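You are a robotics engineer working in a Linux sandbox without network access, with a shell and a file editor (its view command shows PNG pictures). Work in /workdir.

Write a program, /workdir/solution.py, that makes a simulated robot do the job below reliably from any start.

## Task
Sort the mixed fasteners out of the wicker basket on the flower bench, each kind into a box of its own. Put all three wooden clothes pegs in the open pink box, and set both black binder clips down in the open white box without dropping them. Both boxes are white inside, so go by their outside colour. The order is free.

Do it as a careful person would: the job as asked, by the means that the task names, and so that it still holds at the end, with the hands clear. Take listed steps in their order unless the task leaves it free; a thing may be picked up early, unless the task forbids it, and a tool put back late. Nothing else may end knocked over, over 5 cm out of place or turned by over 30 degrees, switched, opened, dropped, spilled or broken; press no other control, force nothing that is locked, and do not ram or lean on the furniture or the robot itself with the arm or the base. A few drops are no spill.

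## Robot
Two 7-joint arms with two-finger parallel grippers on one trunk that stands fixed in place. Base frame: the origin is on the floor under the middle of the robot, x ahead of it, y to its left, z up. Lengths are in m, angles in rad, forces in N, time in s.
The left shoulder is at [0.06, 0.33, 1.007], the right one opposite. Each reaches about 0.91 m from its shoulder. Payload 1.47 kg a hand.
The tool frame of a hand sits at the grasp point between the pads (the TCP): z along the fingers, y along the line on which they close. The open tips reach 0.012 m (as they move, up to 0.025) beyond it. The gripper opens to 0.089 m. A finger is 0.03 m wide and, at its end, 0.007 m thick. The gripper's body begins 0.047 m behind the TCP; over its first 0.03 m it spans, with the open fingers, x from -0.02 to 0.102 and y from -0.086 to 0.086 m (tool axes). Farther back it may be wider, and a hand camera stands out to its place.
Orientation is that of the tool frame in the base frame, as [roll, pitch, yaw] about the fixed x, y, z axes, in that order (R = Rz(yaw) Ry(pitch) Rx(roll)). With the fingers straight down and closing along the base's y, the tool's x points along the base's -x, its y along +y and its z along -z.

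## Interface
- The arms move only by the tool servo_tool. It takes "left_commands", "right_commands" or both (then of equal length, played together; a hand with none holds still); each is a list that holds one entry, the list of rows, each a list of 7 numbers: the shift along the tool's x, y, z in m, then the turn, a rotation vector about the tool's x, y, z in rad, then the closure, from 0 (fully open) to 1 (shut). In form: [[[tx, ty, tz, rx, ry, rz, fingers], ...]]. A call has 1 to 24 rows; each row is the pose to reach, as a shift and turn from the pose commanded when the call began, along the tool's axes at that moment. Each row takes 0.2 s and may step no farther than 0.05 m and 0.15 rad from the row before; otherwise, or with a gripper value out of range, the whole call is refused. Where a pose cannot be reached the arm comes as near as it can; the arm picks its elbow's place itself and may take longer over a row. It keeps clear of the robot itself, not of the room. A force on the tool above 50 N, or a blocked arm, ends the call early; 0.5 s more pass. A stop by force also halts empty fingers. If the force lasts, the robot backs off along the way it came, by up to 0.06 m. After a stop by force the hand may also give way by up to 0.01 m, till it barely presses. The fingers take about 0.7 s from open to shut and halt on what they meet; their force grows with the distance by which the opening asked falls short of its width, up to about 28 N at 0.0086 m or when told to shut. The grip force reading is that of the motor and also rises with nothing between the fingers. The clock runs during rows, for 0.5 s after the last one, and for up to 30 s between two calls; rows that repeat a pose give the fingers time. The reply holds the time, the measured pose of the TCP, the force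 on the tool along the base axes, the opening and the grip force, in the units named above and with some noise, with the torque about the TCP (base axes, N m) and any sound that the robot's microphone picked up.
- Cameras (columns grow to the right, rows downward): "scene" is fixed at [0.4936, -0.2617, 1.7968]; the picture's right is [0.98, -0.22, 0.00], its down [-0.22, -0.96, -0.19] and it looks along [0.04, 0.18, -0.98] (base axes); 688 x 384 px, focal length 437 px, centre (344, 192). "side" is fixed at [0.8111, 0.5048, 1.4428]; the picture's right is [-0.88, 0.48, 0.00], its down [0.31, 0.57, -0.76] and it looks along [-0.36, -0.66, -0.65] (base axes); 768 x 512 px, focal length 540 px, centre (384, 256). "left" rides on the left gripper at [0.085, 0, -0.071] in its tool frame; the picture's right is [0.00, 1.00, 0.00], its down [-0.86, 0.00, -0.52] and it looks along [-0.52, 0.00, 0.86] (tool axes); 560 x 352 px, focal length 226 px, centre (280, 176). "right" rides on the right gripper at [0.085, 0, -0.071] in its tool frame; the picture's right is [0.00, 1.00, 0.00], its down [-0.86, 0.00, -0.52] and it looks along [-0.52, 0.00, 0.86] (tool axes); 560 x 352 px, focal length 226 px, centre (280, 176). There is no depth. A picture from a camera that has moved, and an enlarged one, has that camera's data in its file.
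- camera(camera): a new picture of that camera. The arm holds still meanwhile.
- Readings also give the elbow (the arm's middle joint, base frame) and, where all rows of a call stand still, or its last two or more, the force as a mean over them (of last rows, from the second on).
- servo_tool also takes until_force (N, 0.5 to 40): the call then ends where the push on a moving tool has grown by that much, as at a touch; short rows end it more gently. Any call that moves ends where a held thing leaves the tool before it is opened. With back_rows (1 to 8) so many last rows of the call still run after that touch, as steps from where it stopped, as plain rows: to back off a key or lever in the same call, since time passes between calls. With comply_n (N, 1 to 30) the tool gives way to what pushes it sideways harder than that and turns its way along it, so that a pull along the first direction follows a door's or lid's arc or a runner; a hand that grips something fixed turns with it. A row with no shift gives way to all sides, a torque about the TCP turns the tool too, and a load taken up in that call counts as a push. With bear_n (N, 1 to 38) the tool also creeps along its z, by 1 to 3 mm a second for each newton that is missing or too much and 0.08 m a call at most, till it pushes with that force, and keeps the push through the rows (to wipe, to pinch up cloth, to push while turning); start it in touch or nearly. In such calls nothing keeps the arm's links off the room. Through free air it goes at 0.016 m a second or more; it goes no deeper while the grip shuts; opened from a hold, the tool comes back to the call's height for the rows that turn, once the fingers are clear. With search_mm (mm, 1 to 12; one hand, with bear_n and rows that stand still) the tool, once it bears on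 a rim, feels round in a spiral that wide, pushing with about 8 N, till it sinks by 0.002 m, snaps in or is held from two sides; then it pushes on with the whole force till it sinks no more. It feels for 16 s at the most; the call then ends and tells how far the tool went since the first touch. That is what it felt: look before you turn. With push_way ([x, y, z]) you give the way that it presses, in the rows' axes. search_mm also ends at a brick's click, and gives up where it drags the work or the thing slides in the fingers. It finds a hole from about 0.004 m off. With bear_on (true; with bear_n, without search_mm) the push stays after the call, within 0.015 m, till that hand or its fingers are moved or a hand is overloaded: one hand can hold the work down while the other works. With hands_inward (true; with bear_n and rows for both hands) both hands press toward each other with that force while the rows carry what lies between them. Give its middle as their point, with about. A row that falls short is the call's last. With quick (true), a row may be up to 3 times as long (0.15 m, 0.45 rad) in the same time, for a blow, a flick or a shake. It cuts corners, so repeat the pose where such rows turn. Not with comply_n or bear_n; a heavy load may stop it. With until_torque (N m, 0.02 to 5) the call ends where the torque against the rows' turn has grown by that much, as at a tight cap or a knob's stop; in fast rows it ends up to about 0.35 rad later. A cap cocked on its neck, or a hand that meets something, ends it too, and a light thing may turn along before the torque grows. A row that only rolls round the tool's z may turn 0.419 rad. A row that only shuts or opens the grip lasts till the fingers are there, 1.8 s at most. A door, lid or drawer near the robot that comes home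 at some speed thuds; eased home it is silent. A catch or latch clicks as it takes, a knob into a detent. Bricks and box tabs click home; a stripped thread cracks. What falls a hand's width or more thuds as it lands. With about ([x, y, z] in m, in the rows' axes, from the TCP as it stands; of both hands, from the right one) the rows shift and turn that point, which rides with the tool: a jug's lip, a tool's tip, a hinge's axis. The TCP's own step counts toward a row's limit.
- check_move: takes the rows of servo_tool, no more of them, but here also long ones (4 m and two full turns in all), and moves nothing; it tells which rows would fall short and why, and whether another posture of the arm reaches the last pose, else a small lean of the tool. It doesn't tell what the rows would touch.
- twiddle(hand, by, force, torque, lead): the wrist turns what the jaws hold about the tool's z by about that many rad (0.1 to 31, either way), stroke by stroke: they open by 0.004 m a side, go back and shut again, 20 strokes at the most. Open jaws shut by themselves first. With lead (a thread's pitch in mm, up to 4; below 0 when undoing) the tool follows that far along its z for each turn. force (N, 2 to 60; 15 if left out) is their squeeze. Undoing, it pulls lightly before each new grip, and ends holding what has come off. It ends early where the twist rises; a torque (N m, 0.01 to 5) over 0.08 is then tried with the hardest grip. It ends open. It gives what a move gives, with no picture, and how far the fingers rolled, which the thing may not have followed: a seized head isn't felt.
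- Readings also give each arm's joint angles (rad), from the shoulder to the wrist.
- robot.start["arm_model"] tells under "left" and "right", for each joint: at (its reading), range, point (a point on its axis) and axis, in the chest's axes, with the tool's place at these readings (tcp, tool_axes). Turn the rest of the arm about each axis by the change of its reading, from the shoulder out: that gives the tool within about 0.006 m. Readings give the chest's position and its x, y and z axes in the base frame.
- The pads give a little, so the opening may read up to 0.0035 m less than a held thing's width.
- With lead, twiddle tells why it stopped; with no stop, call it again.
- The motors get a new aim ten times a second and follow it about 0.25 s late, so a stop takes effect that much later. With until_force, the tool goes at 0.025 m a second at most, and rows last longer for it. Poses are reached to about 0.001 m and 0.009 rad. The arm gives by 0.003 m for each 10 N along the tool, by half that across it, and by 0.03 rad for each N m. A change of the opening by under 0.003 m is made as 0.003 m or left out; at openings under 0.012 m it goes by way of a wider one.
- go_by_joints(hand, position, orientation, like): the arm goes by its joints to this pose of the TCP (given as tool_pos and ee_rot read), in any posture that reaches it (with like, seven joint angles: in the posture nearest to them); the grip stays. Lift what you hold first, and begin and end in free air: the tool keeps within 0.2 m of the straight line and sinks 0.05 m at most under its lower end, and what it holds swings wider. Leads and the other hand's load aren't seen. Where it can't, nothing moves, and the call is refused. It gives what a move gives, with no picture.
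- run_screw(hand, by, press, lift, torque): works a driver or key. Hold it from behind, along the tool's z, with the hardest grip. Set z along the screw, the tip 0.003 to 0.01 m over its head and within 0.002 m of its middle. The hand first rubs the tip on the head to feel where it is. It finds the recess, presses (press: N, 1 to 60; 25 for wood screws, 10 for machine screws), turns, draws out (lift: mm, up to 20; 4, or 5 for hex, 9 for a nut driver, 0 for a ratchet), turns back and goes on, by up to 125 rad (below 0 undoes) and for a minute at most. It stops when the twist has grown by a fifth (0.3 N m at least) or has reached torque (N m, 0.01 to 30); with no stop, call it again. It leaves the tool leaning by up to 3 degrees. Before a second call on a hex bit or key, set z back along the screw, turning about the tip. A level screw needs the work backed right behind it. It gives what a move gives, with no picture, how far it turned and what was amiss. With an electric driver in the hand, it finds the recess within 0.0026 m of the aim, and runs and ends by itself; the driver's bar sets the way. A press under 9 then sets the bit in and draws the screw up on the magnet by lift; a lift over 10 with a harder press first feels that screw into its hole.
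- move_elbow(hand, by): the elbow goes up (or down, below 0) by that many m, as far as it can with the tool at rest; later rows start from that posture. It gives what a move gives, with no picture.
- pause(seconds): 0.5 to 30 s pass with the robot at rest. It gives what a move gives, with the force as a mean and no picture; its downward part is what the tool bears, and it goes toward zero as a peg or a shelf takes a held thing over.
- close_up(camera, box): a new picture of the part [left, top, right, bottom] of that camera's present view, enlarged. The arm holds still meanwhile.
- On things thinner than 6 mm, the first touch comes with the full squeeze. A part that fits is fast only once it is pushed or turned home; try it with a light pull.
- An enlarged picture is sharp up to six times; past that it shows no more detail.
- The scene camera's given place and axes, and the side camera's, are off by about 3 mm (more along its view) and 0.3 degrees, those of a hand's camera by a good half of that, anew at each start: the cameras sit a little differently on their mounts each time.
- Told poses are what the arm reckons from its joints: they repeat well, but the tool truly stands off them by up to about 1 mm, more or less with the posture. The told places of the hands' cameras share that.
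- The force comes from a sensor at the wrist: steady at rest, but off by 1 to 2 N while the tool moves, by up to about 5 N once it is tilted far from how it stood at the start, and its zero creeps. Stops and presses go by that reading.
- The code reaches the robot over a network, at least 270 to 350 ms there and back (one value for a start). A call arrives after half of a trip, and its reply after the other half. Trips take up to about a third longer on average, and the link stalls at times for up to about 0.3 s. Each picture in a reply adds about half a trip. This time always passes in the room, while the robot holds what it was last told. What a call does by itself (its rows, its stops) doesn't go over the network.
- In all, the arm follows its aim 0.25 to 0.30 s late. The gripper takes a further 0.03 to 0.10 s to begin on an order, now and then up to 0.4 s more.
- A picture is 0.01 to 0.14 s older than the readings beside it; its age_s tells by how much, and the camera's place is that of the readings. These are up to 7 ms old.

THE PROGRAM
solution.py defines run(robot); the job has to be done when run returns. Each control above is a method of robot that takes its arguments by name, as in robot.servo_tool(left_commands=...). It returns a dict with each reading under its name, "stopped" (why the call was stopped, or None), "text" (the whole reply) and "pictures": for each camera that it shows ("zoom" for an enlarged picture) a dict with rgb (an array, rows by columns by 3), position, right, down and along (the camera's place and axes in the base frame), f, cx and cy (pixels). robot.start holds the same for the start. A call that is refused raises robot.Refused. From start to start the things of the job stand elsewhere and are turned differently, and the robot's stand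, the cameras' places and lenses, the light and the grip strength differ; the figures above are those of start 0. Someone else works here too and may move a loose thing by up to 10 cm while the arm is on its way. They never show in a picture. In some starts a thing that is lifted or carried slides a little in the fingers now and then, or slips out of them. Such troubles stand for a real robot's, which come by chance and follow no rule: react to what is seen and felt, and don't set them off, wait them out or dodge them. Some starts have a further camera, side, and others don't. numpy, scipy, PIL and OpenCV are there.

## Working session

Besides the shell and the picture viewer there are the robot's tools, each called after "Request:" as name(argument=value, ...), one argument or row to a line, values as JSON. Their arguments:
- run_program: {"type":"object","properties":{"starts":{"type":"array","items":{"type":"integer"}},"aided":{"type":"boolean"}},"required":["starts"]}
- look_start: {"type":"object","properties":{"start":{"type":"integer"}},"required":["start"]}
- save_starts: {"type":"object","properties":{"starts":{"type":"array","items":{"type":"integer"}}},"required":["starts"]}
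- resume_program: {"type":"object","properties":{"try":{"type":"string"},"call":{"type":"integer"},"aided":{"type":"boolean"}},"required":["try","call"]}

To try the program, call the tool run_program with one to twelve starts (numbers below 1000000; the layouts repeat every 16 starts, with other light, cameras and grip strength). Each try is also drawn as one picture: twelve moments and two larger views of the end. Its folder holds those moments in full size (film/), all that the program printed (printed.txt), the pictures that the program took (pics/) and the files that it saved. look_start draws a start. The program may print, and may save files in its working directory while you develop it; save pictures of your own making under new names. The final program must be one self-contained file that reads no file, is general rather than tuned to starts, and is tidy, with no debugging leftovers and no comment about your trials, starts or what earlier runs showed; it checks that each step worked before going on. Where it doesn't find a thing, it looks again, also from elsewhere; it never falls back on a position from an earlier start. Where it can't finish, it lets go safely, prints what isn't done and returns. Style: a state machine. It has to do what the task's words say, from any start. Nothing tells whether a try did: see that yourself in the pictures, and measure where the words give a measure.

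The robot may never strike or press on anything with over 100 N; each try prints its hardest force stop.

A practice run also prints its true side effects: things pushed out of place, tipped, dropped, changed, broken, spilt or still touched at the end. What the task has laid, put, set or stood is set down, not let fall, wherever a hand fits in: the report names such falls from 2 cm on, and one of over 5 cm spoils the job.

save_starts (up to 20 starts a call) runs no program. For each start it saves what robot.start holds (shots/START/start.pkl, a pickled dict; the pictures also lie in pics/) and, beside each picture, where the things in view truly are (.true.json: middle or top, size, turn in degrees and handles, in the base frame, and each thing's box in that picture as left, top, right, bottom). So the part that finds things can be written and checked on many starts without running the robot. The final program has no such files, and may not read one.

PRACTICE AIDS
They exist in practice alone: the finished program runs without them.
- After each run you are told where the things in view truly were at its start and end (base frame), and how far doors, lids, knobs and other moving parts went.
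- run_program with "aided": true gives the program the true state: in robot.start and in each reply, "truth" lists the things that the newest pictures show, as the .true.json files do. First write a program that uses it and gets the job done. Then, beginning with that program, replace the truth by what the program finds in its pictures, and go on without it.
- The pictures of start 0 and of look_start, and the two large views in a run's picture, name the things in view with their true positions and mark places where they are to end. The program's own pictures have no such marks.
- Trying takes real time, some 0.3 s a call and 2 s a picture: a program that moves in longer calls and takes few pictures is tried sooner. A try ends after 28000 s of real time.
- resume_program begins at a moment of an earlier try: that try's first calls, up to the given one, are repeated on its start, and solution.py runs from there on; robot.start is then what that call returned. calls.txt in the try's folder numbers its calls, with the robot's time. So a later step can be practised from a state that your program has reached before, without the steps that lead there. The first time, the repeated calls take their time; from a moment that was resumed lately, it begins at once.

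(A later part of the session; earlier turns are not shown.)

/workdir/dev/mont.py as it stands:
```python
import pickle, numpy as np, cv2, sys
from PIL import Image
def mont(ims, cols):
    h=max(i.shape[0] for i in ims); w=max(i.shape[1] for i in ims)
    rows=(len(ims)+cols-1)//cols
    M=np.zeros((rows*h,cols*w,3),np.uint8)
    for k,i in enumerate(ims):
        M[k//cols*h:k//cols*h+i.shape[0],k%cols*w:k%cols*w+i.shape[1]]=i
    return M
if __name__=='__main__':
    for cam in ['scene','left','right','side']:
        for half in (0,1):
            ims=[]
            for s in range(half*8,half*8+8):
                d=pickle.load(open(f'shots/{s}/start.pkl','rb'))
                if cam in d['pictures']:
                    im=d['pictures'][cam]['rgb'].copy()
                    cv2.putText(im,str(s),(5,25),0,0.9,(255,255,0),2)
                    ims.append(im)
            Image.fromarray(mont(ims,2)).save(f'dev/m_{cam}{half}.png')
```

View /workdir/dev/m_right0.png

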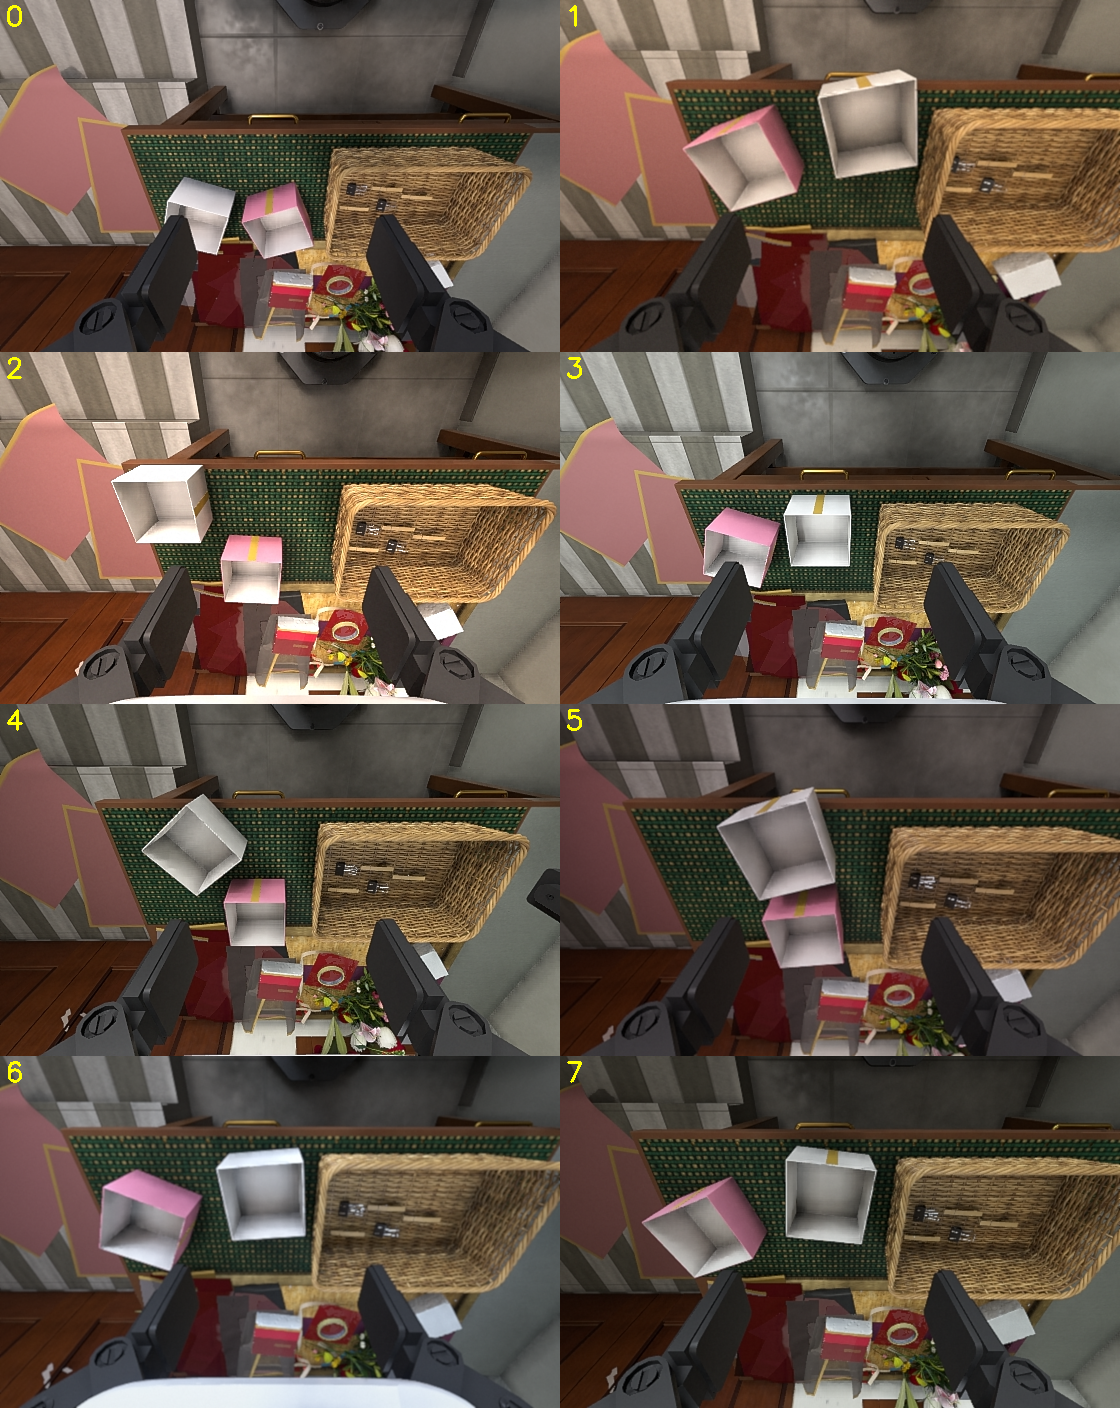

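View /workdir/dev/m_side0.png

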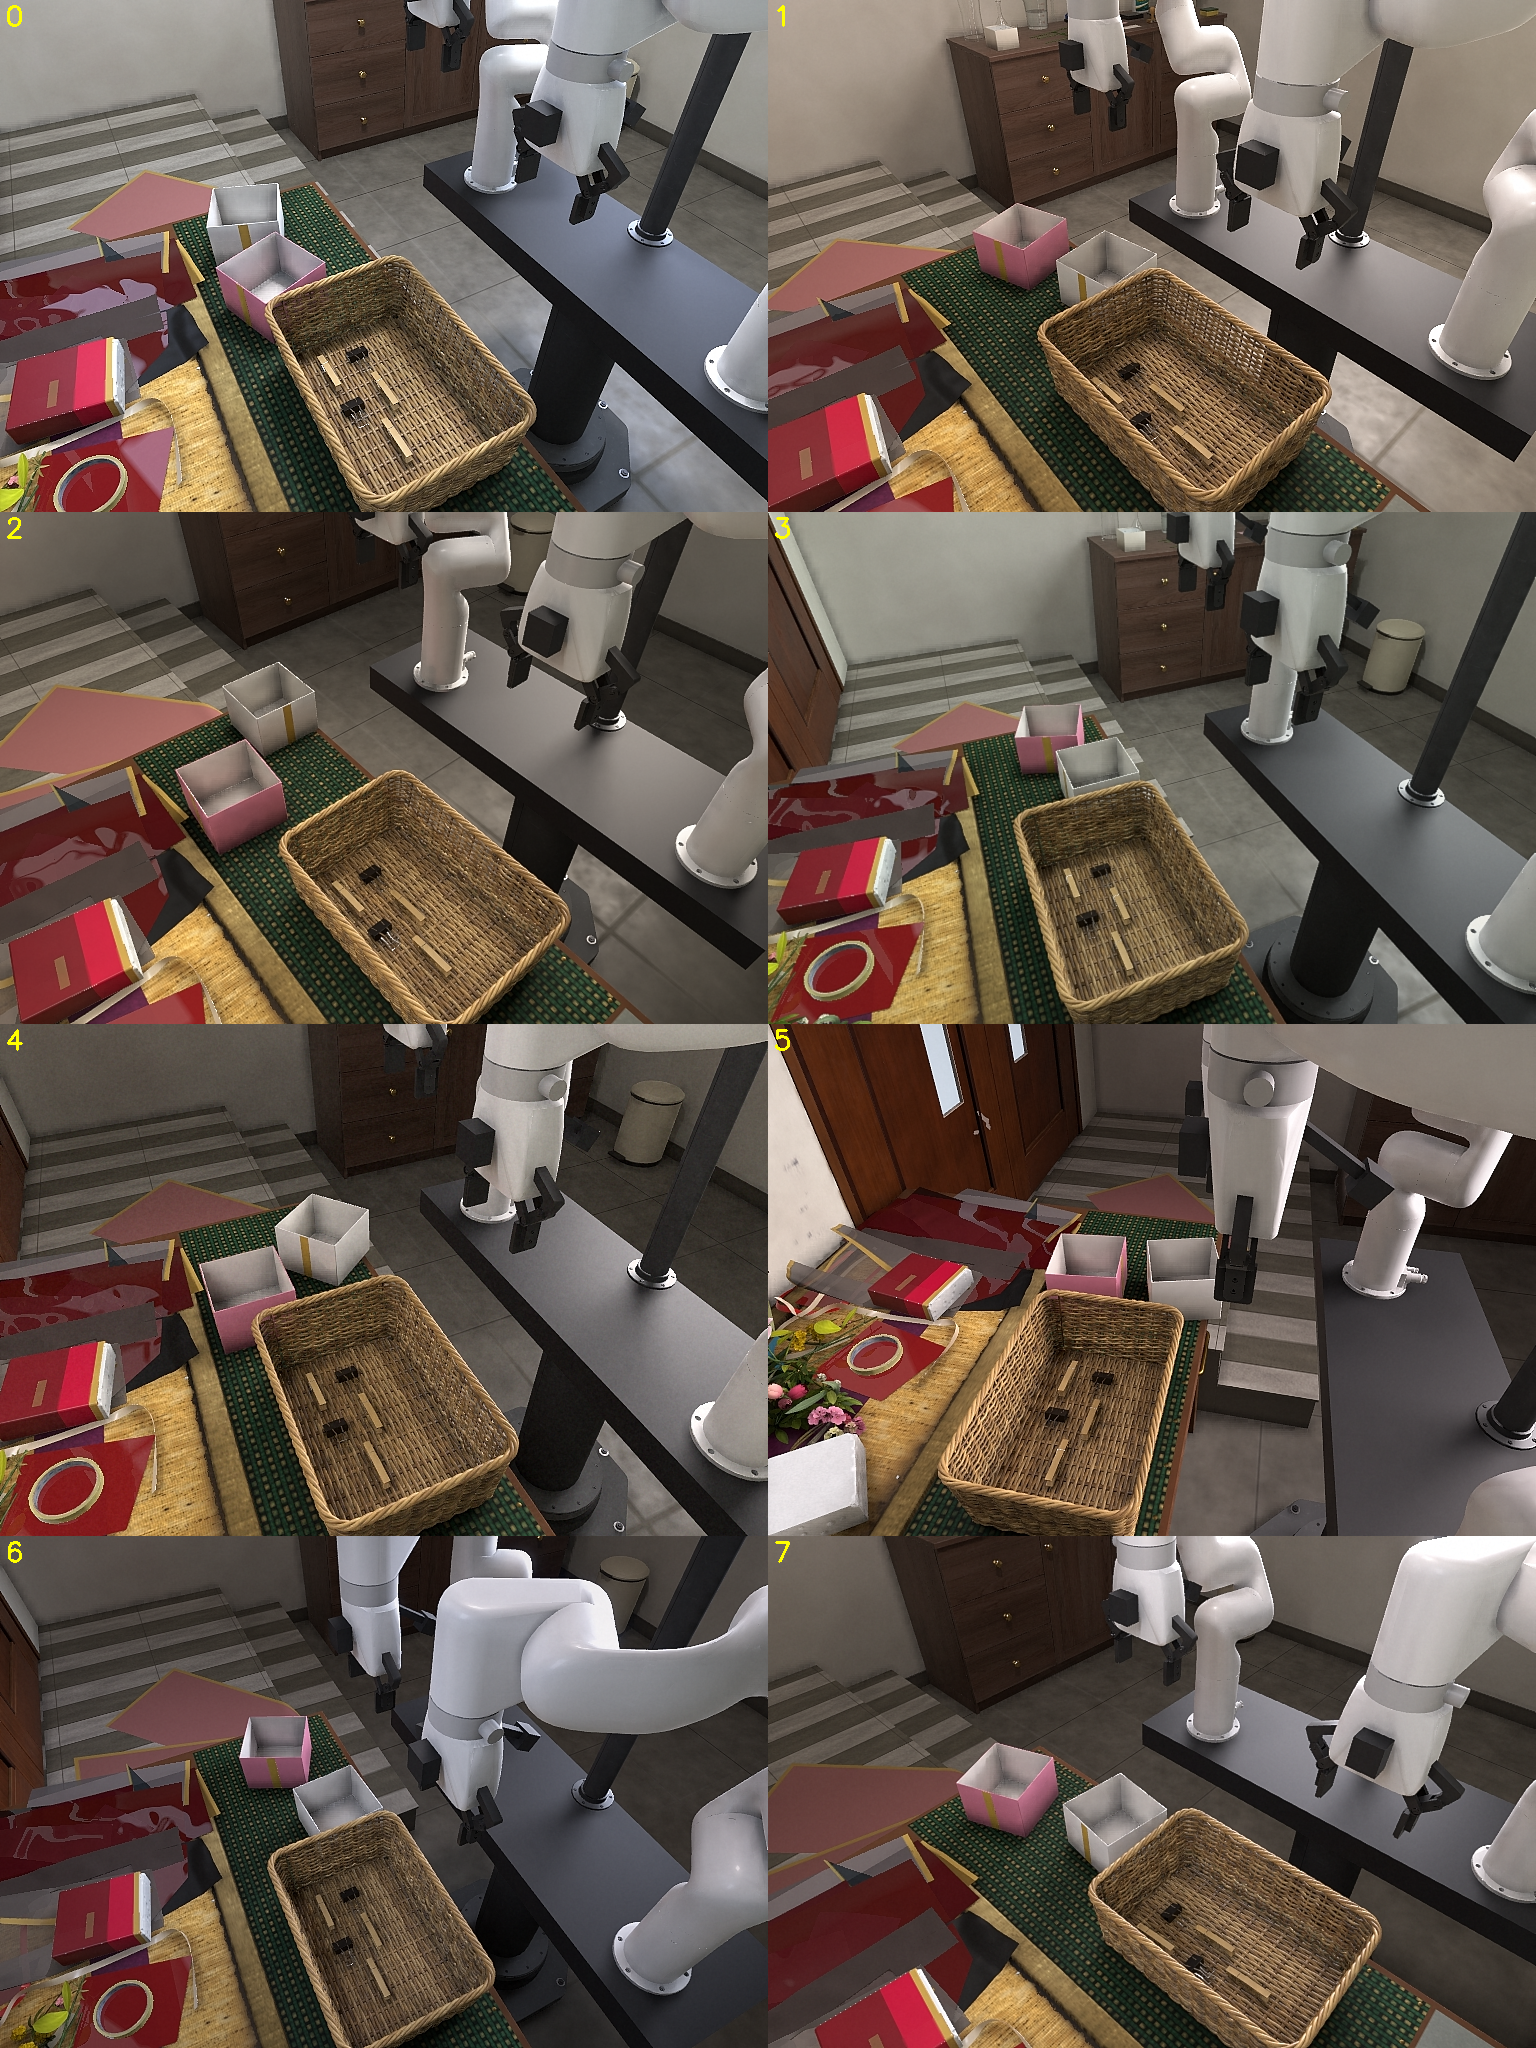

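```bash
cd /workdir; cat > solution.py <<'E'
import numpy as np, pickle
from scipy.spatial.transform import Rotation as Rot
def project(p,X):
    d=np.asarray(X,float)-p['position']
    return np.array([p['cx']+p['f']*(d@p['right'])/(d@p['along']),p['cy']+p['f']*(d@p['down'])/(d@p['along'])])
LOG=[]
def run(robot):
    st={'r':robot.start}
    def call(name,tag='',**k):
        try: r=getattr(robot,name)(**k)
        except robot.Refused as e:
            print('REFUSED',name,e); return None
        if 'right_tool_pos' in r: st['r']=r
        print(tag,name,r.get('t'),r.get('stopped'),list(r.get('pictures',{})),r.get('right_tool_pos'),r.get('right_width'))
        LOG.append((name,tag,r)); return r
    def pose(h): return np.array(st['r'][h+'_tool_pos']),Rot.from_euler('xyz',st['r'][h+'_ee_rot'])
    def move(h,p,R,g):
        p0,R0=pose(h); d=R0.inv().apply(np.array(p)-p0); w=(R0.inv()*R).as_rotvec()
        n=int(max(np.linalg.norm(d)/.045,np.linalg.norm(w)/.14))+1
        rows=[[*(d*(i+1)/n),*(w*(i+1)/n),g] for i in range(n)]
        while len(rows)<4: rows.append(rows[-1])
        return call('servo_tool',**{h+'_commands':[rows]})
    S=robot.start['pictures']
    def zoom(cam,X,half,tag=''):
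        u=project(S[cam],X); a=S[cam]['rgb'].shape[0]/S[cam]['rgb'].shape[1]
        return call('close_up',tag,camera=cam,box=[float(u[0]-half),float(u[1]-half*a),float(u[0]+half),float(u[1]+half*a)])
    r=zoom('side',[.6,.06,.755],64,'items'); print(r['text']); print({k:v for k,v in r['pictures']['zoom'].items() if k!='rgb'},r['pictures']['zoom']['rgb'].shape, list(r))
    zoom('scene',[.6,.08,.755],70,'items')
    r=move('left',[.25,.38,1.15],Rot.from_euler('xyz',[np.pi,0,np.pi]),0); print(r['text'])
    c=S['side']['position']; X=np.array([.50,-.03,1.08])
    a=(X-c)/np.linalg.norm(X-c); z=np.array([0,0,-1.]); z-=a*(z@a); z/=np.linalg.norm(z); b=np.cross(z,a)
    for name,x in (('front',a),('side',-b if b[0]>0 else b)):
        R=Rot.from_matrix(np.c_[x,np.cross(z,x),z])
        r=call('check_move',right_commands=[[[0,0,0,0,0,0,0]]]); print(r['text'])
        move('right',X+z*.06,R,0)
        for g in ((0,.55,.75,1) if name=='front' else (1,)):
            r=move('right',X+z*.06,R,g)
            print(r['right_width'],r['right_grip_force'])
            zoom('side',X-z*.02,140,f'{name}{g}')
            call('camera',f'{name}{g}',camera='right')
    pickle.dump(LOG,open('log.pkl','wb'))
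E
```

```text
(no output)
```

Request:
run_program(
  starts=[0],
  aided=true,
)

```text
start 0: the program ran to its end; ended at 25 s after 22 calls; force stops 0; side effects: none; picture: runs/002_start0/film.png
truly, at the start (base frame, m): clothes peg middle [0.575, 0.08, 0.751], turned -90.0 degrees; gift box middle [0.65, -0.183, 0.788], turned -70.0 degrees; clothes peg middle [0.635, 0.01, 0.751], turned -90.0 degrees; clothes peg middle [0.6, 0.16, 0.751], turned -90.0 degrees; binder clip middle [0.63, 0.095, 0.751], turned -90.0 degrees; gift box middle [0.634, -0.377, 0.788], turned -20.0 degrees; binder clip middle [0.58, 0.01, 0.751], turned -90.0 degrees; wicker basket middle [0.58, 0.1, 0.805], turned -90.0 degrees; clothes peg jaw middle [0.575, 0.076, 0.76], turned to -0.0 degrees (shut 0.0, open 17.0); clothes peg jaw middle [0.6, 0.156, 0.76], turned to -0.0 degrees (shut 0.0, open 17.0); binder clip jaw middle [0.58, 0.006, 0.761], turned to -0.0 degrees (shut 0.0, open 28.0); binder clip jaw middle [0.63, 0.091, 0.761], turned to -0.0 degrees (shut 0.0, open 28.0); clothes peg jaw middle [0.635, 0.006, 0.76], turned to -0.0 degrees (shut 0.0, open 17.0)
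truly, at the end (base frame, m): clothes peg middle [0.575, 0.08, 0.751], turned -90.0 degrees; gift box middle [0.65, -0.183, 0.788], turned -70.0 degrees; clothes peg middle [0.635, 0.01, 0.751], turned -90.0 degrees; clothes peg middle [0.6, 0.16, 0.751], turned -90.0 degrees; binder clip middle [0.63, 0.095, 0.751], turned -90.0 degrees; gift box middle [0.634, -0.377, 0.788], turned -20.0 degrees; binder clip middle [0.58, 0.01, 0.751], turned -90.0 degrees; wicker basket middle [0.58, 0.1, 0.805], turned -90.0 degrees; binder clip jaw middle [0.58, 0.006, 0.761], turned to -0.0 degrees (shut 0.0, open 28.0); clothes peg jaw middle [0.575, 0.076, 0.76], turned to -0.0 degrees (shut 0.0, open 17.0); clothes peg jaw middle [0.635, 0.006, 0.76], turned to -0.0 degrees (shut 0.0, open 17.0); binder clip jaw middle [0.63, 0.091, 0.761], turned to -0.0 degrees (shut 0.0, open 28.0); clothes peg jaw middle [0.6, 0.156, 0.76], turned to -0.0 degrees (shut 0.0, open 17.0)
truly, parts that move: clothes peg jaw turns from 0 (shut) to 17 (open) degrees: -0 at the start, -0 to -0 on the way, -0 at the end; clothes peg jaw turns from 0 (shut) to 17 (open) degrees: -0 at the start, -0 to -0 on the way, -0 at the end; binder clip jaw turns from 0 (shut) to 28 (open) degrees: -0 at the start, -0 to -0 on the way, -0 at the end; binder clip jaw turns from 0 (shut) to 28 (open) degrees: -0 at the start, -0 to -0 on the way, -0 at the end; clothes peg jaw turns from 0 (shut) to 17 (open) degrees: -0 at the start, -0 to -0 on the way, -0 at the end
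items close_up None None ['zoom'] None None
6.00 times; it has an f, cx and cy of its own
{'position': array([0.8111, 0.5048, 1.4428]), 'right': array([-0.8768,  0.4809,  0.    ]), 'down': array([ 0.314 ,  0.5725, -0.7574]), 'along': array([-0.3642, -0.6641, -0.6529]), 'f': 3237.0, 'cx': 497.4, 'cy': -532.1, 'age_s': 0.069} (512, 768, 3) ['stopped', 'text', '6.00 times; it has an f, cx and cy of its own', 'truth', 'pictures']
items close_up None None ['zoom'] None None
 servo_tool 3.3 None [] [0.3481, -0.1799, 1.1448] 0.0887
t: 3.3
left_tool_pos: [0.2494, 0.3801, 1.1498]
left_ee_rot: [-3.14, 0.002, 3.14]
left_contact_force: [0.2, -0.2, -0.1]
left_moment: [0.04, 0.03, 0.0]
left_width: 0.0887
left_grip_force: 0.1
left_joint angles: [0.698, -1.031, -0.365, 2.164, -0.337, 1.955, -2.77]
left_elbow: [-0.101, 0.49, 1.2]
right_tool_pos: [0.3481, -0.1799, 1.1448]
right_ee_rot: [3.141, 0.001, 3.142]
right_contact_force: [0.3, 0.2, 0.3]
right_moment: [-0.04, 0.03, 0.0]
right_width: 0.0887
right_grip_force: 0.0
right_joint angles: [1.141, -0.552, -0.44, 1.974, -0.227, 1.67, -2.403]
right_elbow: [0.033, -0.4421, 1.281]
left joints allow a turn about the tool's z of: [1.745, -6.283]
chest position: [0.0001, -0.0001, 1.007]
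chest axes: [[1.0, 0.0, -0.0001], [0.0, 1.0, 0.0001], [0.0001, -0.0001, 1.0]]
 check_move None None [] None None
every row is in reach
 servo_tool 6.5 None [] [0.5155, -0.0033, 1.0289] 0.0887
 servo_tool 8.3 None [] [0.5154, -0.0035, 1.0276] 0.0887
0.0887 0.0
front0 close_up None None ['zoom'] None None
front0 camera None None ['right'] None None
 servo_tool 11.2 None [] [0.5152, -0.0038, 1.0284] 0.04
0.04 0.1
front0.55 close_up None None ['zoom'] None None
front0.55 camera None None ['right'] None None
 servo_tool 14.2 None [] [0.5152, -0.0039, 1.0281] 0.022
0.022 0.0
front0.75 close_up None None ['zoom'] None None
front0.75 camera None None ['right'] None None
 servo_tool 17.1 None [] [0.5152, -0.0038, 1.0282] 0.0
0.0 22.7
front1 close_up None None ['zoom'] None None
front1 camera None None ['right'] None None
 check_move None None [] None None
every row is in reach
 servo_tool 22.1 None [] [0.5148, -0.0033, 1.0283] 0.0887
 servo_tool 23.8 None [] [0.516, -0.0041, 1.0282] 0.0
0.0 23.1
side1 close_up None None ['zoom'] None None
side1 camera None None ['right'] None None
```

```bash
cd /workdir; ls runs/002_start0 runs/002_start0/pics; cat runs/002_start0/calls.txt | cut -c1-150 | head -30
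```

```text
runs/002_start0:
calls.txt
film
film.png
log.pkl
pics
printed.txt
solution.py

runs/002_start0/pics:
000_left.json
000_left.png
000_right.json
000_right.png
000_scene.json
000_scene.png
000_side.json
000_side.png
001_zoom.json
001_zoom.png
002_zoom.json
002_zoom.png
008_zoom.json
008_zoom.png
009_right.json
009_right.png
011_zoom.json
011_zoom.png
013_right.json
013_right.png
015_zoom.json
015_zoom.png
016_right.json
016_right.png
019_zoom.json
019_zoom.png
020_right.json
020_right.png
025_zoom.json
025_zoom.png
026_right.json
026_right.png
1 0.2 s close_up
2 0.8 s close_up
3 3.3 s servo_tool
4 3.6 s check_move
5 6.5 s servo_tool
6 8.3 s servo_tool
7 8.8 s close_up
8 9.3 s camera
9 11.2 s servo_tool
10 11.7 s close_up
11 12.3 s camera
12 14.2 s servo_tool
13 14.6 s close_up
14 15.2 s camera
15 17.1 s servo_tool
16 17.5 s close_up
17 18.1 s camera
18 18.7 s check_move
19 22.1 s servo_tool
20 23.8 s servo_tool
21 24.2 s close_up
22 24.8 s camera
```

```bash
cd /workdir; cat > dev/mm.py <<'E'
import sys, numpy as np
from PIL import Image
sys.path.insert(0,'/workdir/dev')
from mont import mont
out,cols,scale=sys.argv[1],int(sys.argv[2]),float(sys.argv[3])
ims=[Image.open(f).convert('RGB') for f in sys.argv[4:]]
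ims=[np.array(i.resize((int(i.width*scale),int(i.height*scale)),Image.LANCZOS)) for i in ims]
Image.fromarray(mont(ims,cols)).save(out)
E
P=runs/002_start0/pics; python3 dev/mm.py dev/a.png 2 1 $P/001_zoom.png $P/002_zoom.png $P/008_zoom.png $P/011_zoom.png $P/015_zoom.png $P/025_zoom.png
```

```text
(no output)
```

View /workdir/dev/a.png

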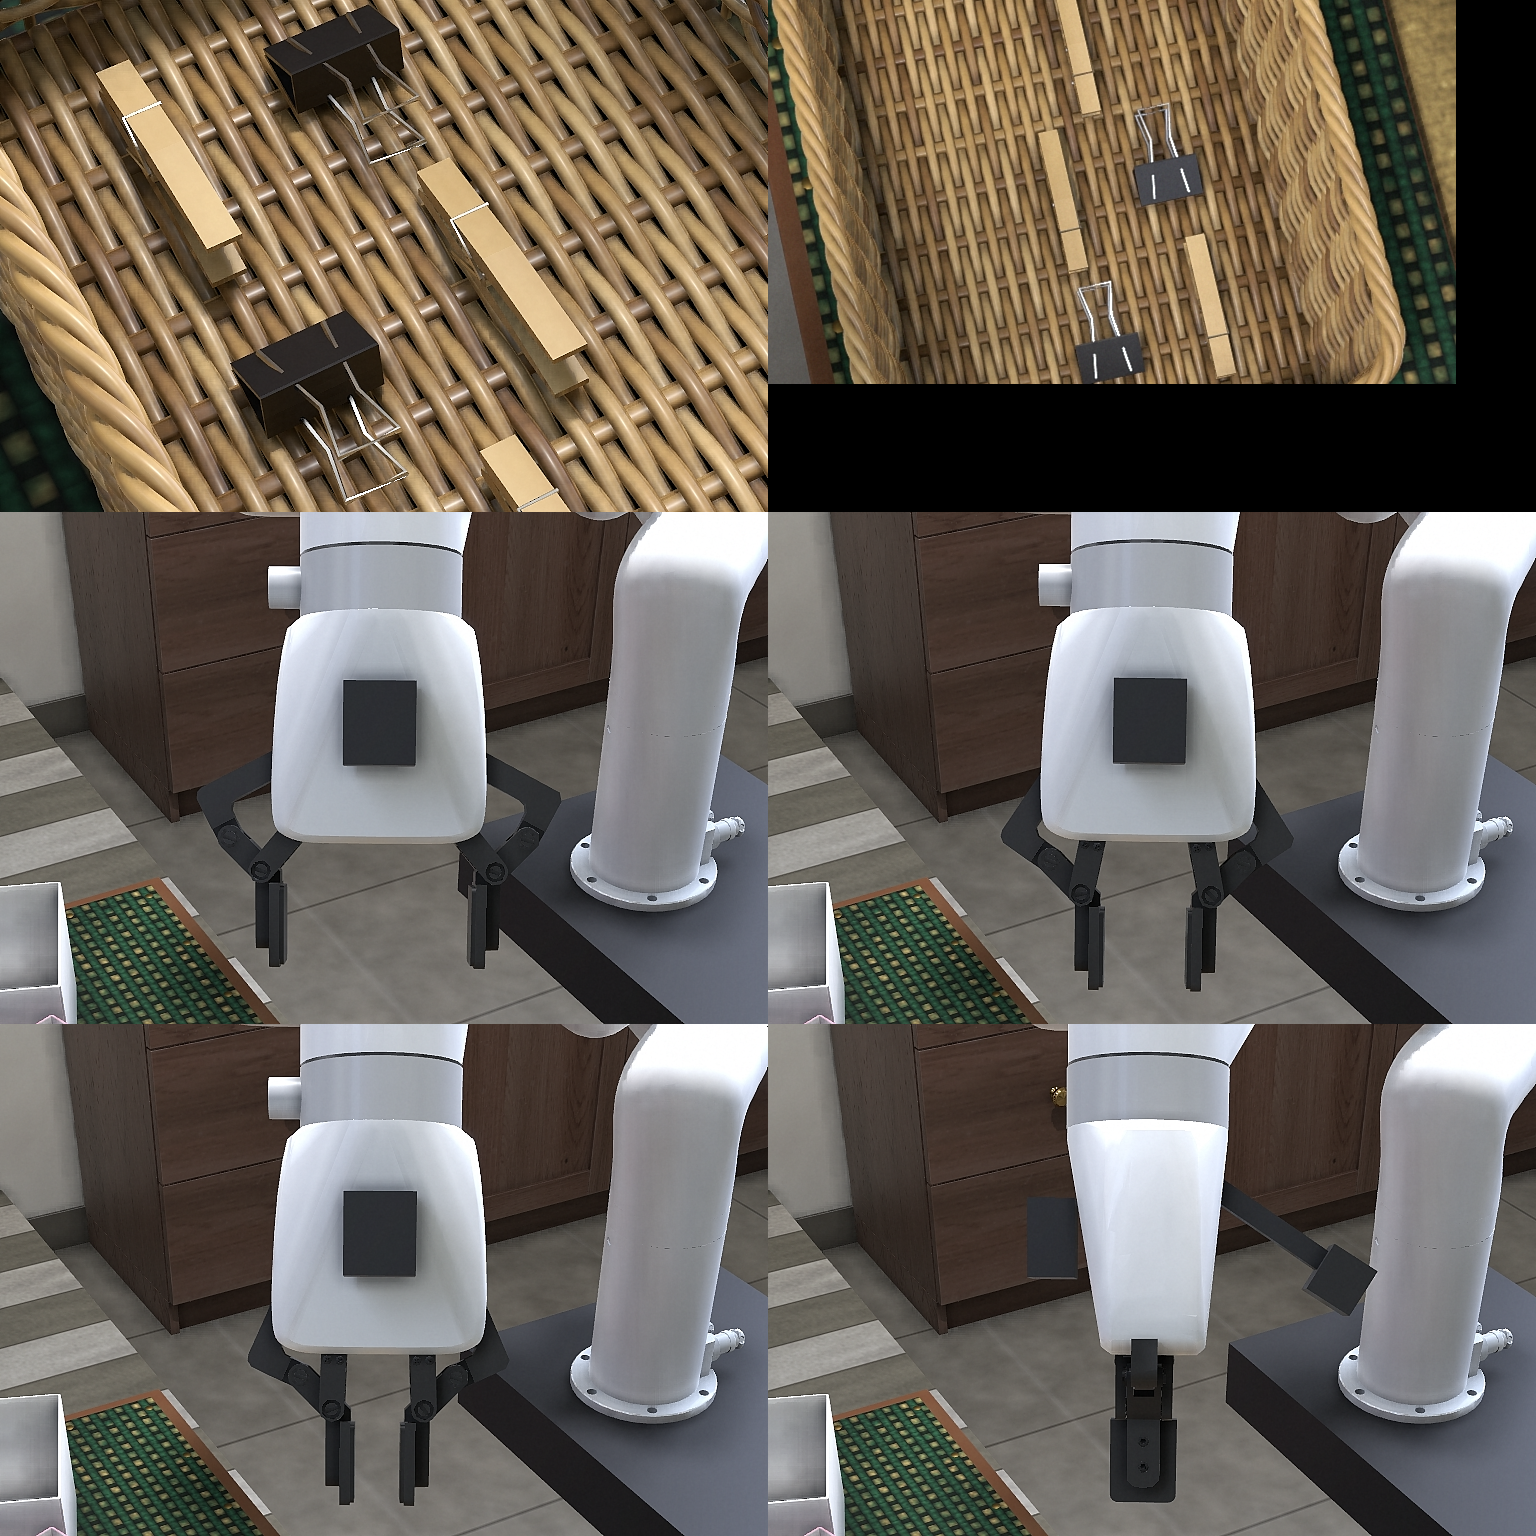

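```bash
cd /workdir; cat > dev/lib.py <<'E'
import numpy as np, pickle
from scipy.spatial.transform import Rotation as Rot
FLIP=np.diag([1.,-1,-1])
CAM=np.array([.085,0,-.071])
def project(p,X):
    d=np.asarray(X,float)-p['position']
    return np.stack([p['cx']+p['f']*(d@p['right'])/(d@p['along']),p['cy']+p['f']*(d@p['down'])/(d@p['along'])],-1)
def rot(yaw,pitch=0,roll=0): return Rot.from_euler('ZXY',[yaw,roll,-pitch]).as_matrix()@FLIP
class D:
    def __init__(s,robot):
        s.robot=robot; s.r=robot.start; s.log=[]; s.truth=robot.start.get('truth'); s.g={'left':0,'right':0}
    def call(s,name,tag='',**k):
        try: r=getattr(s.robot,name)(**k)
        except s.robot.Refused as e:
            print('REFUSED',name,e); return None
        if 'right_tool_pos' in r: s.r=r
        if r.get('truth'): s.truth=r['truth']
        s.log.append((name,tag,r))
        if r.get('stopped'): print('STOP',tag,r['stopped'],r.get('right_tool_pos'),r.get('right_contact_force'))
        return r
    def pose(s,h='right'):
        p=np.array(s.r[h+'_tool_pos']);R=Rot.from_euler('xyz',s.r[h+'_ee_rot']).as_matrix()
        y,r,t=Rot.from_matrix(R@FLIP).as_euler('ZXY')
        az=np.arctan2(p[1]-(.33 if h=='left' else -.33),p[0]-.06)
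        y=az+(y-az+np.pi)%(2*np.pi)-np.pi
        return p,R,np.array([y,-t,r])
    def move(s,p,a,w=None,h='right',step=.04,tag='',**k):
        if w is not None: s.g[h]=1-w/.0887
        p=np.array(p,float);a=np.array(a,float)
        while True:
            p0,R0,a0=s.pose(h)
            n=int(max(np.linalg.norm(p-p0)/step,np.abs(a-a0).sum()/.13))+1
            rows=[[*(R0.T@(p-p0)*i/n),*Rot.from_matrix(R0.T@rot(*(a0+(a-a0)*i/n))).as_rotvec(),s.g[h]] for i in range(1,min(n,24)+1)]
            if w is not None:
                while len(rows)<4: rows.append(rows[-1])
            r=s.call('servo_tool',tag,**{h+'_commands':[rows]},**k)
            if n<=24 or r is None or r['stopped']: return r
    def view(s,c,a,**k):
        return s.move(np.array(c)-rot(*a)@CAM,a,**k)
    def pic(s,tag='',cam='right'):
        s.last=s.call('camera',tag,camera=cam)['pictures'][cam]; return s.last
    def zoom(s,pts,tag='',cam='right',p=None):
        p=p or s.last
        u=project(p,pts); lo=u.min(0); hi=u.max(0)
        H,W=p['rgb'].shape[:2]
        return s.call('close_up',tag,camera=cam,box=[float(max(lo[0],0)),float(max(lo[1],0)),float(min(hi[0],W)),float(min(hi[1],H))])['pictures']['zoom']
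    def things(s,name):
        t=s.truth['things'] if isinstance(s.truth,dict) else s.truth
        return [x for x in t if x['name']==name]
    def save(s): pickle.dump(s.log,open('log.pkl','wb'))
def corners(c,hx,hy): return np.array([[c[0]+i*hx,c[1]+j*hy,c[2]] for i in(-1,1) for j in (-1,1)])
E
cat > dev/e2.py <<'E'
def run(robot):
    d=D(robot); rad=np.radians
    B=np.array(d.things('wicker basket')[0]['centre']); boxes=d.things('gift box')
    d.move([.28,.30,1.17],[-np.pi,0,0],h='left'); print(d.r['left_elbow'])
    d.view([.45,-.12,1.28],[0,rad(25),0]); d.pic('over'); print(d.r['text'])
    d.view([B[0],B[1],1.15],[0,rad(15),0]); d.pic('basket'); print(d.pose(),d.r['right_joint angles'])
    d.zoom(corners([B[0],B[1],.75],.11,.17),'basketzoom')
    d.view([B[0],B[1]-.05,1.0],[rad(90),rad(15),0],w=.02); d.pic('hover')
    d.zoom(corners([B[0]+.03,B[1]-.06,.75],.06,.06),'hoverzoom')
    # floor of the basket
    p=np.array([B[0]-.03,B[1]+.07,.93]); a=[rad(-90),0,0]
    d.move(p,a,w=0.004); print(d.r['right_joint angles'],d.pose())
    d.move([p[0],p[1],.785],a,until_force=4,step=.01)
    r=d.move([p[0],p[1],.76],a,until_force=3,step=.001); print(r['text'])
    d.move([p[0],p[1],.78],a)
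    r=d.move([p[0]-.05,p[1],.78],a,until_force=2,step=.001); print('wall',r['text'])
    d.move([p[0],p[1],.78],a)
    d.move([p[0],p[1],1.0],a)
    for b in boxes:
        c=np.array(b['centre']); y=rad((b['yaw']+45+45)%90-45)
        d.view([c[0],c[1],1.08],[y,rad(15),0],w=.03); d.pic('boxtop')
        d.zoom(corners([c[0],c[1],.837],.095,.095),'boxzoom')
        a=[y,rad(8),0]; p=c+rot(*a)@[0,0,.06]; p[2]=.89
        d.move(p,a,w=.036); d.pic('boxhover')
        d.move([p[0],p[1],.785],a,until_force=4,step=.01)
        r=d.move([p[0],p[1],.76],a,until_force=3,step=.001); print('boxfloor',r['right_tool_pos'],r['right_contact_force'],r['right_moment'],r['right_width'])
        d.pic('inbox','side')
        d.move([p[0],p[1],.95],a)
    d.save()
E
cat dev/lib.py dev/e2.py > solution.py
```

```text
(no output)
```

Request:
run_program(
  starts=[17],
  aided=true,
)

```text
start 17: the program ran to its end; ended at 89 s after 37 calls; force stops 0; side effects: none; picture: runs/003_start17/film.png
truly, at the start (base frame, m): clothes peg middle [0.525, 0.08, 0.751], turned -90.0 degrees; gift box middle [0.5, -0.386, 0.788], turned -71.0 degrees; clothes peg middle [0.585, 0.01, 0.751], turned -90.0 degrees; clothes peg middle [0.55, 0.16, 0.751], turned -90.0 degrees; binder clip middle [0.58, 0.095, 0.751], turned -90.0 degrees; gift box middle [0.436, -0.183, 0.788], turned -79.0 degrees; binder clip middle [0.53, 0.01, 0.751], turned -90.0 degrees; wicker basket middle [0.53, 0.1, 0.805], turned -90.0 degrees; clothes peg jaw middle [0.525, 0.075, 0.76], turned to -0.0 degrees (shut 0.0, open 17.0); clothes peg jaw middle [0.55, 0.155, 0.76], turned to -0.0 degrees (shut 0.0, open 17.0); binder clip jaw middle [0.53, 0.005, 0.761], turned to -0.0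 degrees (shut 0.0, open 28.0); binder clip jaw middle [0.58, 0.09, 0.761], turned to -0.0 degrees (shut 0.0, open 28.0); clothes peg jaw middle [0.585, 0.005, 0.76], turned to -0.0 degrees (shut 0.0, open 17.0)
truly, at the end (base frame, m): clothes peg middle [0.524, 0.08, 0.751], turned -90.0 degrees; gift box middle [0.5, -0.386, 0.788], turned -71.0 degrees; clothes peg middle [0.584, 0.01, 0.751], turned -90.0 degrees; clothes peg middle [0.549, 0.16, 0.751], turned -90.0 degrees; binder clip middle [0.579, 0.095, 0.751], turned -90.0 degrees; gift box middle [0.436, -0.183, 0.788], turned -79.0 degrees; binder clip middle [0.529, 0.01, 0.751], turned -90.0 degrees; binder clip jaw middle [0.529, 0.005, 0.761], turned to -0.0 degrees (shut 0.0, open 28.0); clothes peg jaw middle [0.584, 0.006, 0.76], turned to -0.0 degrees (shut 0.0, open 17.0); clothes peg jaw middle [0.524, 0.075, 0.76], turned to -0.0 degrees (shut 0.0, open 17.0); wicker basket middle [0.529, 0.1, 0.805], turned -90.0 degrees; tool drawer middle [0.575, -0.198, 0.617], slid to 0.0 (shut 0.0, open 0.3); binder clip jaw middle [0.579, 0.091, 0.761], turned to -0.0 degrees (shut 0.0, open 28.0); clothes peg jaw middle [0.549, 0.156, 0.76], turned to -0.0 degrees (shut 0.0, open 17.0); black paper offcut middle [0.807, -0.197, 0.744], its own corners [[0.733, -0.14, 0.756], [0.75, -0.255, 0.751], [0.875, -0.279, 0.741], [0.869, -0.115, 0.74]], 100% lying open; gold wrapping sheet middle [0.787, -0.373, 0.747], its own corners [[0.699, -0.301, 0.75], [0.715, -0.462, 0.74], [0.874, -0.448, 0.74], [0.86, -0.284, 0.74]], 100% lying open
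truly, parts that move: clothes peg jaw turns from 0 (shut) to 17 (open) degrees: -0 at the start, -0 to -0 on the way, -0 at the end; clothes peg jaw turns from 0 (shut) to 17 (open) degrees: -0 at the start, -0 to -0 on the way, -0 at the end; binder clip jaw turns from 0 (shut) to 28 (open) degrees: -0 at the start, -0 to -0 on the way, -0 at the end; binder clip jaw turns from 0 (shut) to 28 (open) degrees: -0 at the start, -0 to -0 on the way, -0 at the end; clothes peg jaw turns from 0 (shut) to 17 (open) degrees: -0 at the start, -0 to -0 on the way, -0 at the end; tool drawer slides from 0 (shut) to 300 (open) mm: 0 at the start, 0 to 0 on the way, 0 at the end; ribbon drawer slides from 0 (shut) to 300 (open) mm: 0 at the start, 0 to 0 on the way, 0 at the end; clothes peg jaw turns from 0 (shut) to 17 (open) degrees: -0 at the start, -0 to -0 on the way, -0 at the end
0.02, 0.01]
left_width: 0.0888
left_grip_force: 0.0
left_joint angles: [0.867, -0.855, -0.326, 2.065, -0.258, 1.895, -2.578]
left_elbow: [-0.0489, 0.485, 1.2372]
right_tool_pos: [0.5, 0.1702, 0.7725]
right_ee_rot: [-3.14, 0.0, -1.573]
right_contact_force: [0.0, 0.1, 0.5]
right_moment: [-0.04, 0.03, 0.0]
right_width: 0.0032
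right_grip_force: 0.6
right_joint angles: [0.831, 0.904, 0.028, 1.262, -0.028, 0.976, 2.436]
right_elbow: [0.2359, -0.135, 1.147]
right joints allow a turn about the tool's z of: [0.873, -5.934]
chest position: [-0.0, -0.0, 1.007]
chest axes: [[1.0, 0.0, 0.0], [0.0, 1.0, 0.0], [0.0, 0.0, 1.0]]
stopped in row 16 (right hand): the force on the tool changed by as much as was asked; the commanded pose now lies on the row's line, as far along as the tool got
STOP  stopped in row 7 (right hand): the force on the tool changed by as much as was asked; the commanded pose now lies on the row's line, as far along as the tool got [0.4719, 0.1703, 0.7803] [-0.3, 0.4, 0.1]
wall t: 46.4
left_tool_pos: [0.2798, 0.2998, 1.1701]
left_ee_rot: [-3.141, 0.0, 3.14]
left_contact_force: [0.2, -0.2, 0.0]
left_moment: [0.04, 0.02, 0.01]
left_width: 0.0888
left_grip_force: 0.0
left_joint angles: [0.867, -0.855, -0.326, 2.065, -0.258, 1.895, -2.578]
left_elbow: [-0.0489, 0.485, 1.2372]
right_tool_pos: [0.4719, 0.1703, 0.7803]
right_ee_rot: [3.141, 0.002, -1.573]
right_contact_force: [-0.3, 0.4, 0.1]
right_moment: [-0.06, -0.04, 0.01]
right_width: 0.0032
right_grip_force: 0.1
right_joint angles: [0.86, 0.822, 0.03, 1.386, -0.026, 0.934, 2.468]
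right_elbow: [0.222, -0.1388, 1.168]
right joints allow a turn about the tool's z of: [0.873, -5.934]
chest position: [-0.0, -0.0, 1.007]
chest axes: [[1.0, 0.0, 0.0], [0.0, 1.0, 0.0], [0.0, 0.0, 1.0]]
stopped in row 7 (right hand): the force on the tool changed by as much as was asked; the commanded pose now lies on the row's line, as far along as the tool got
STOP  stopped in row 18 (right hand): the force on the tool changed by as much as was asked; the commanded pose now lies on the row's line, as far along as the tool got [0.5078, -0.3887, 0.7702] [0.0, 0.1, 0.4]
boxfloor [0.5078, -0.3887, 0.7702] [0.0, 0.1, 0.4] [-0.01, 0.0, 0.0] 0.0361
STOP  stopped in row 18 (right hand): the force on the tool changed by as much as was asked; the commanded pose now lies on the row's line, as far along as the tool got [0.4431, -0.1872, 0.7703] [0.0, 0.5, -0.3]
boxfloor [0.4431, -0.1872, 0.7703] [0.0, 0.5, -0.3] [-0.06, 0.0, 0.0] 0.0361
```

```bash
cd /workdir; cat > dev/showlog.py <<'E'
import sys,pickle,numpy as np,cv2
from PIL import Image
sys.path.insert(0,'/workdir/dev')
from mont import mont
L=pickle.load(open(sys.argv[1]+'/log.pkl','rb')); cols=int(sys.argv[2]); tags=sys.argv[3:]
ims=[]
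for i,(n,tag,r) in enumerate(L):
    for c,p in r.get('pictures',{}).items():
        if tags and tag not in tags: continue
        im=p['rgb'].copy()
        if im.shape[1]!=560: im=cv2.resize(im,(560,int(560*im.shape[0]/im.shape[1])),interpolation=cv2.INTER_AREA)
        cv2.putText(im,f'{i} {tag} f{p["f"]:.0f}',(5,18),0,.6,(255,255,0),2); ims.append(im)
Image.fromarray(mont(ims,cols)).save('/workdir/dev/a.png')
E
python3 dev/showlog.py runs/003_start17 3; head -c 1500 runs/003_start17/printed.txt
```

```text
[-0.0499, 0.4851, 1.2361]
t: 9.3
left_tool_pos: [0.28, 0.2999, 1.17]
left_ee_rot: [-3.141, 0.0, 3.14]
left_contact_force: [0.0, -0.1, 0.0]
left_moment: [0.02, -0.01, 0.0]
left_width: 0.0888
left_grip_force: 0.0
left_joint angles: [0.867, -0.853, -0.326, 2.065, -0.258, 1.895, -2.578]
left_elbow: [-0.0489, 0.485, 1.2372]
right_tool_pos: [0.403, -0.1202, 1.1797]
right_ee_rot: [-3.142, -0.441, -0.003]
right_contact_force: [0.1, 0.6, 0.1]
right_moment: [-0.08, 0.02, -0.04]
right_width: 0.0888
right_grip_force: 0.0
right_joint angles: [0.344, -0.524, 0.248, 2.042, -0.122, 1.239, 0.606]
right_elbow: [-0.0409, -0.3521, 1.2861]
right joints allow a turn about the tool's z of: [3.316, -4.014]
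chest position: [-0.0, 0.0001, 1.007]
chest axes: [[1.0, 0.0, 0.0], [0.0, 1.0, 0.0], [0.0, 0.0, 1.0]]
(array([0.4666, 0.0996, 1.0597]), array([[ 9.65353928e-01, -4.15593294e-04,  2.60943714e-01],
       [-2.71050543e-20, -9.99998732e-01, -1.59265292e-03],
       [ 2.60944045e-01,  1.53747375e-03, -9.65352703e-01]]), array([-0.00041559,  0.26400032, -0.00153747])) [0.456, 0.284, 0.518, 1.51, -0.374, 1.248, 1.042]
[0.824, 0.75, 0.045, 1.07, -0.031, 1.319, 2.429] (array([0.4999, 0.1699, 0.9303]), array([[ 0.00479629, -0.9999821 ,  0.00357822],
       [-0.999984  , -0.0047855 ,  0.00301717],
       [-0.003     , -0.00359263, -0.99998905]]), array([-1.56601078, -0.00300002,  0.00359264]))
STOP  stopped in row 16 (right hand): the force on the tool changed by as much as was asked; the commanded pose now
```

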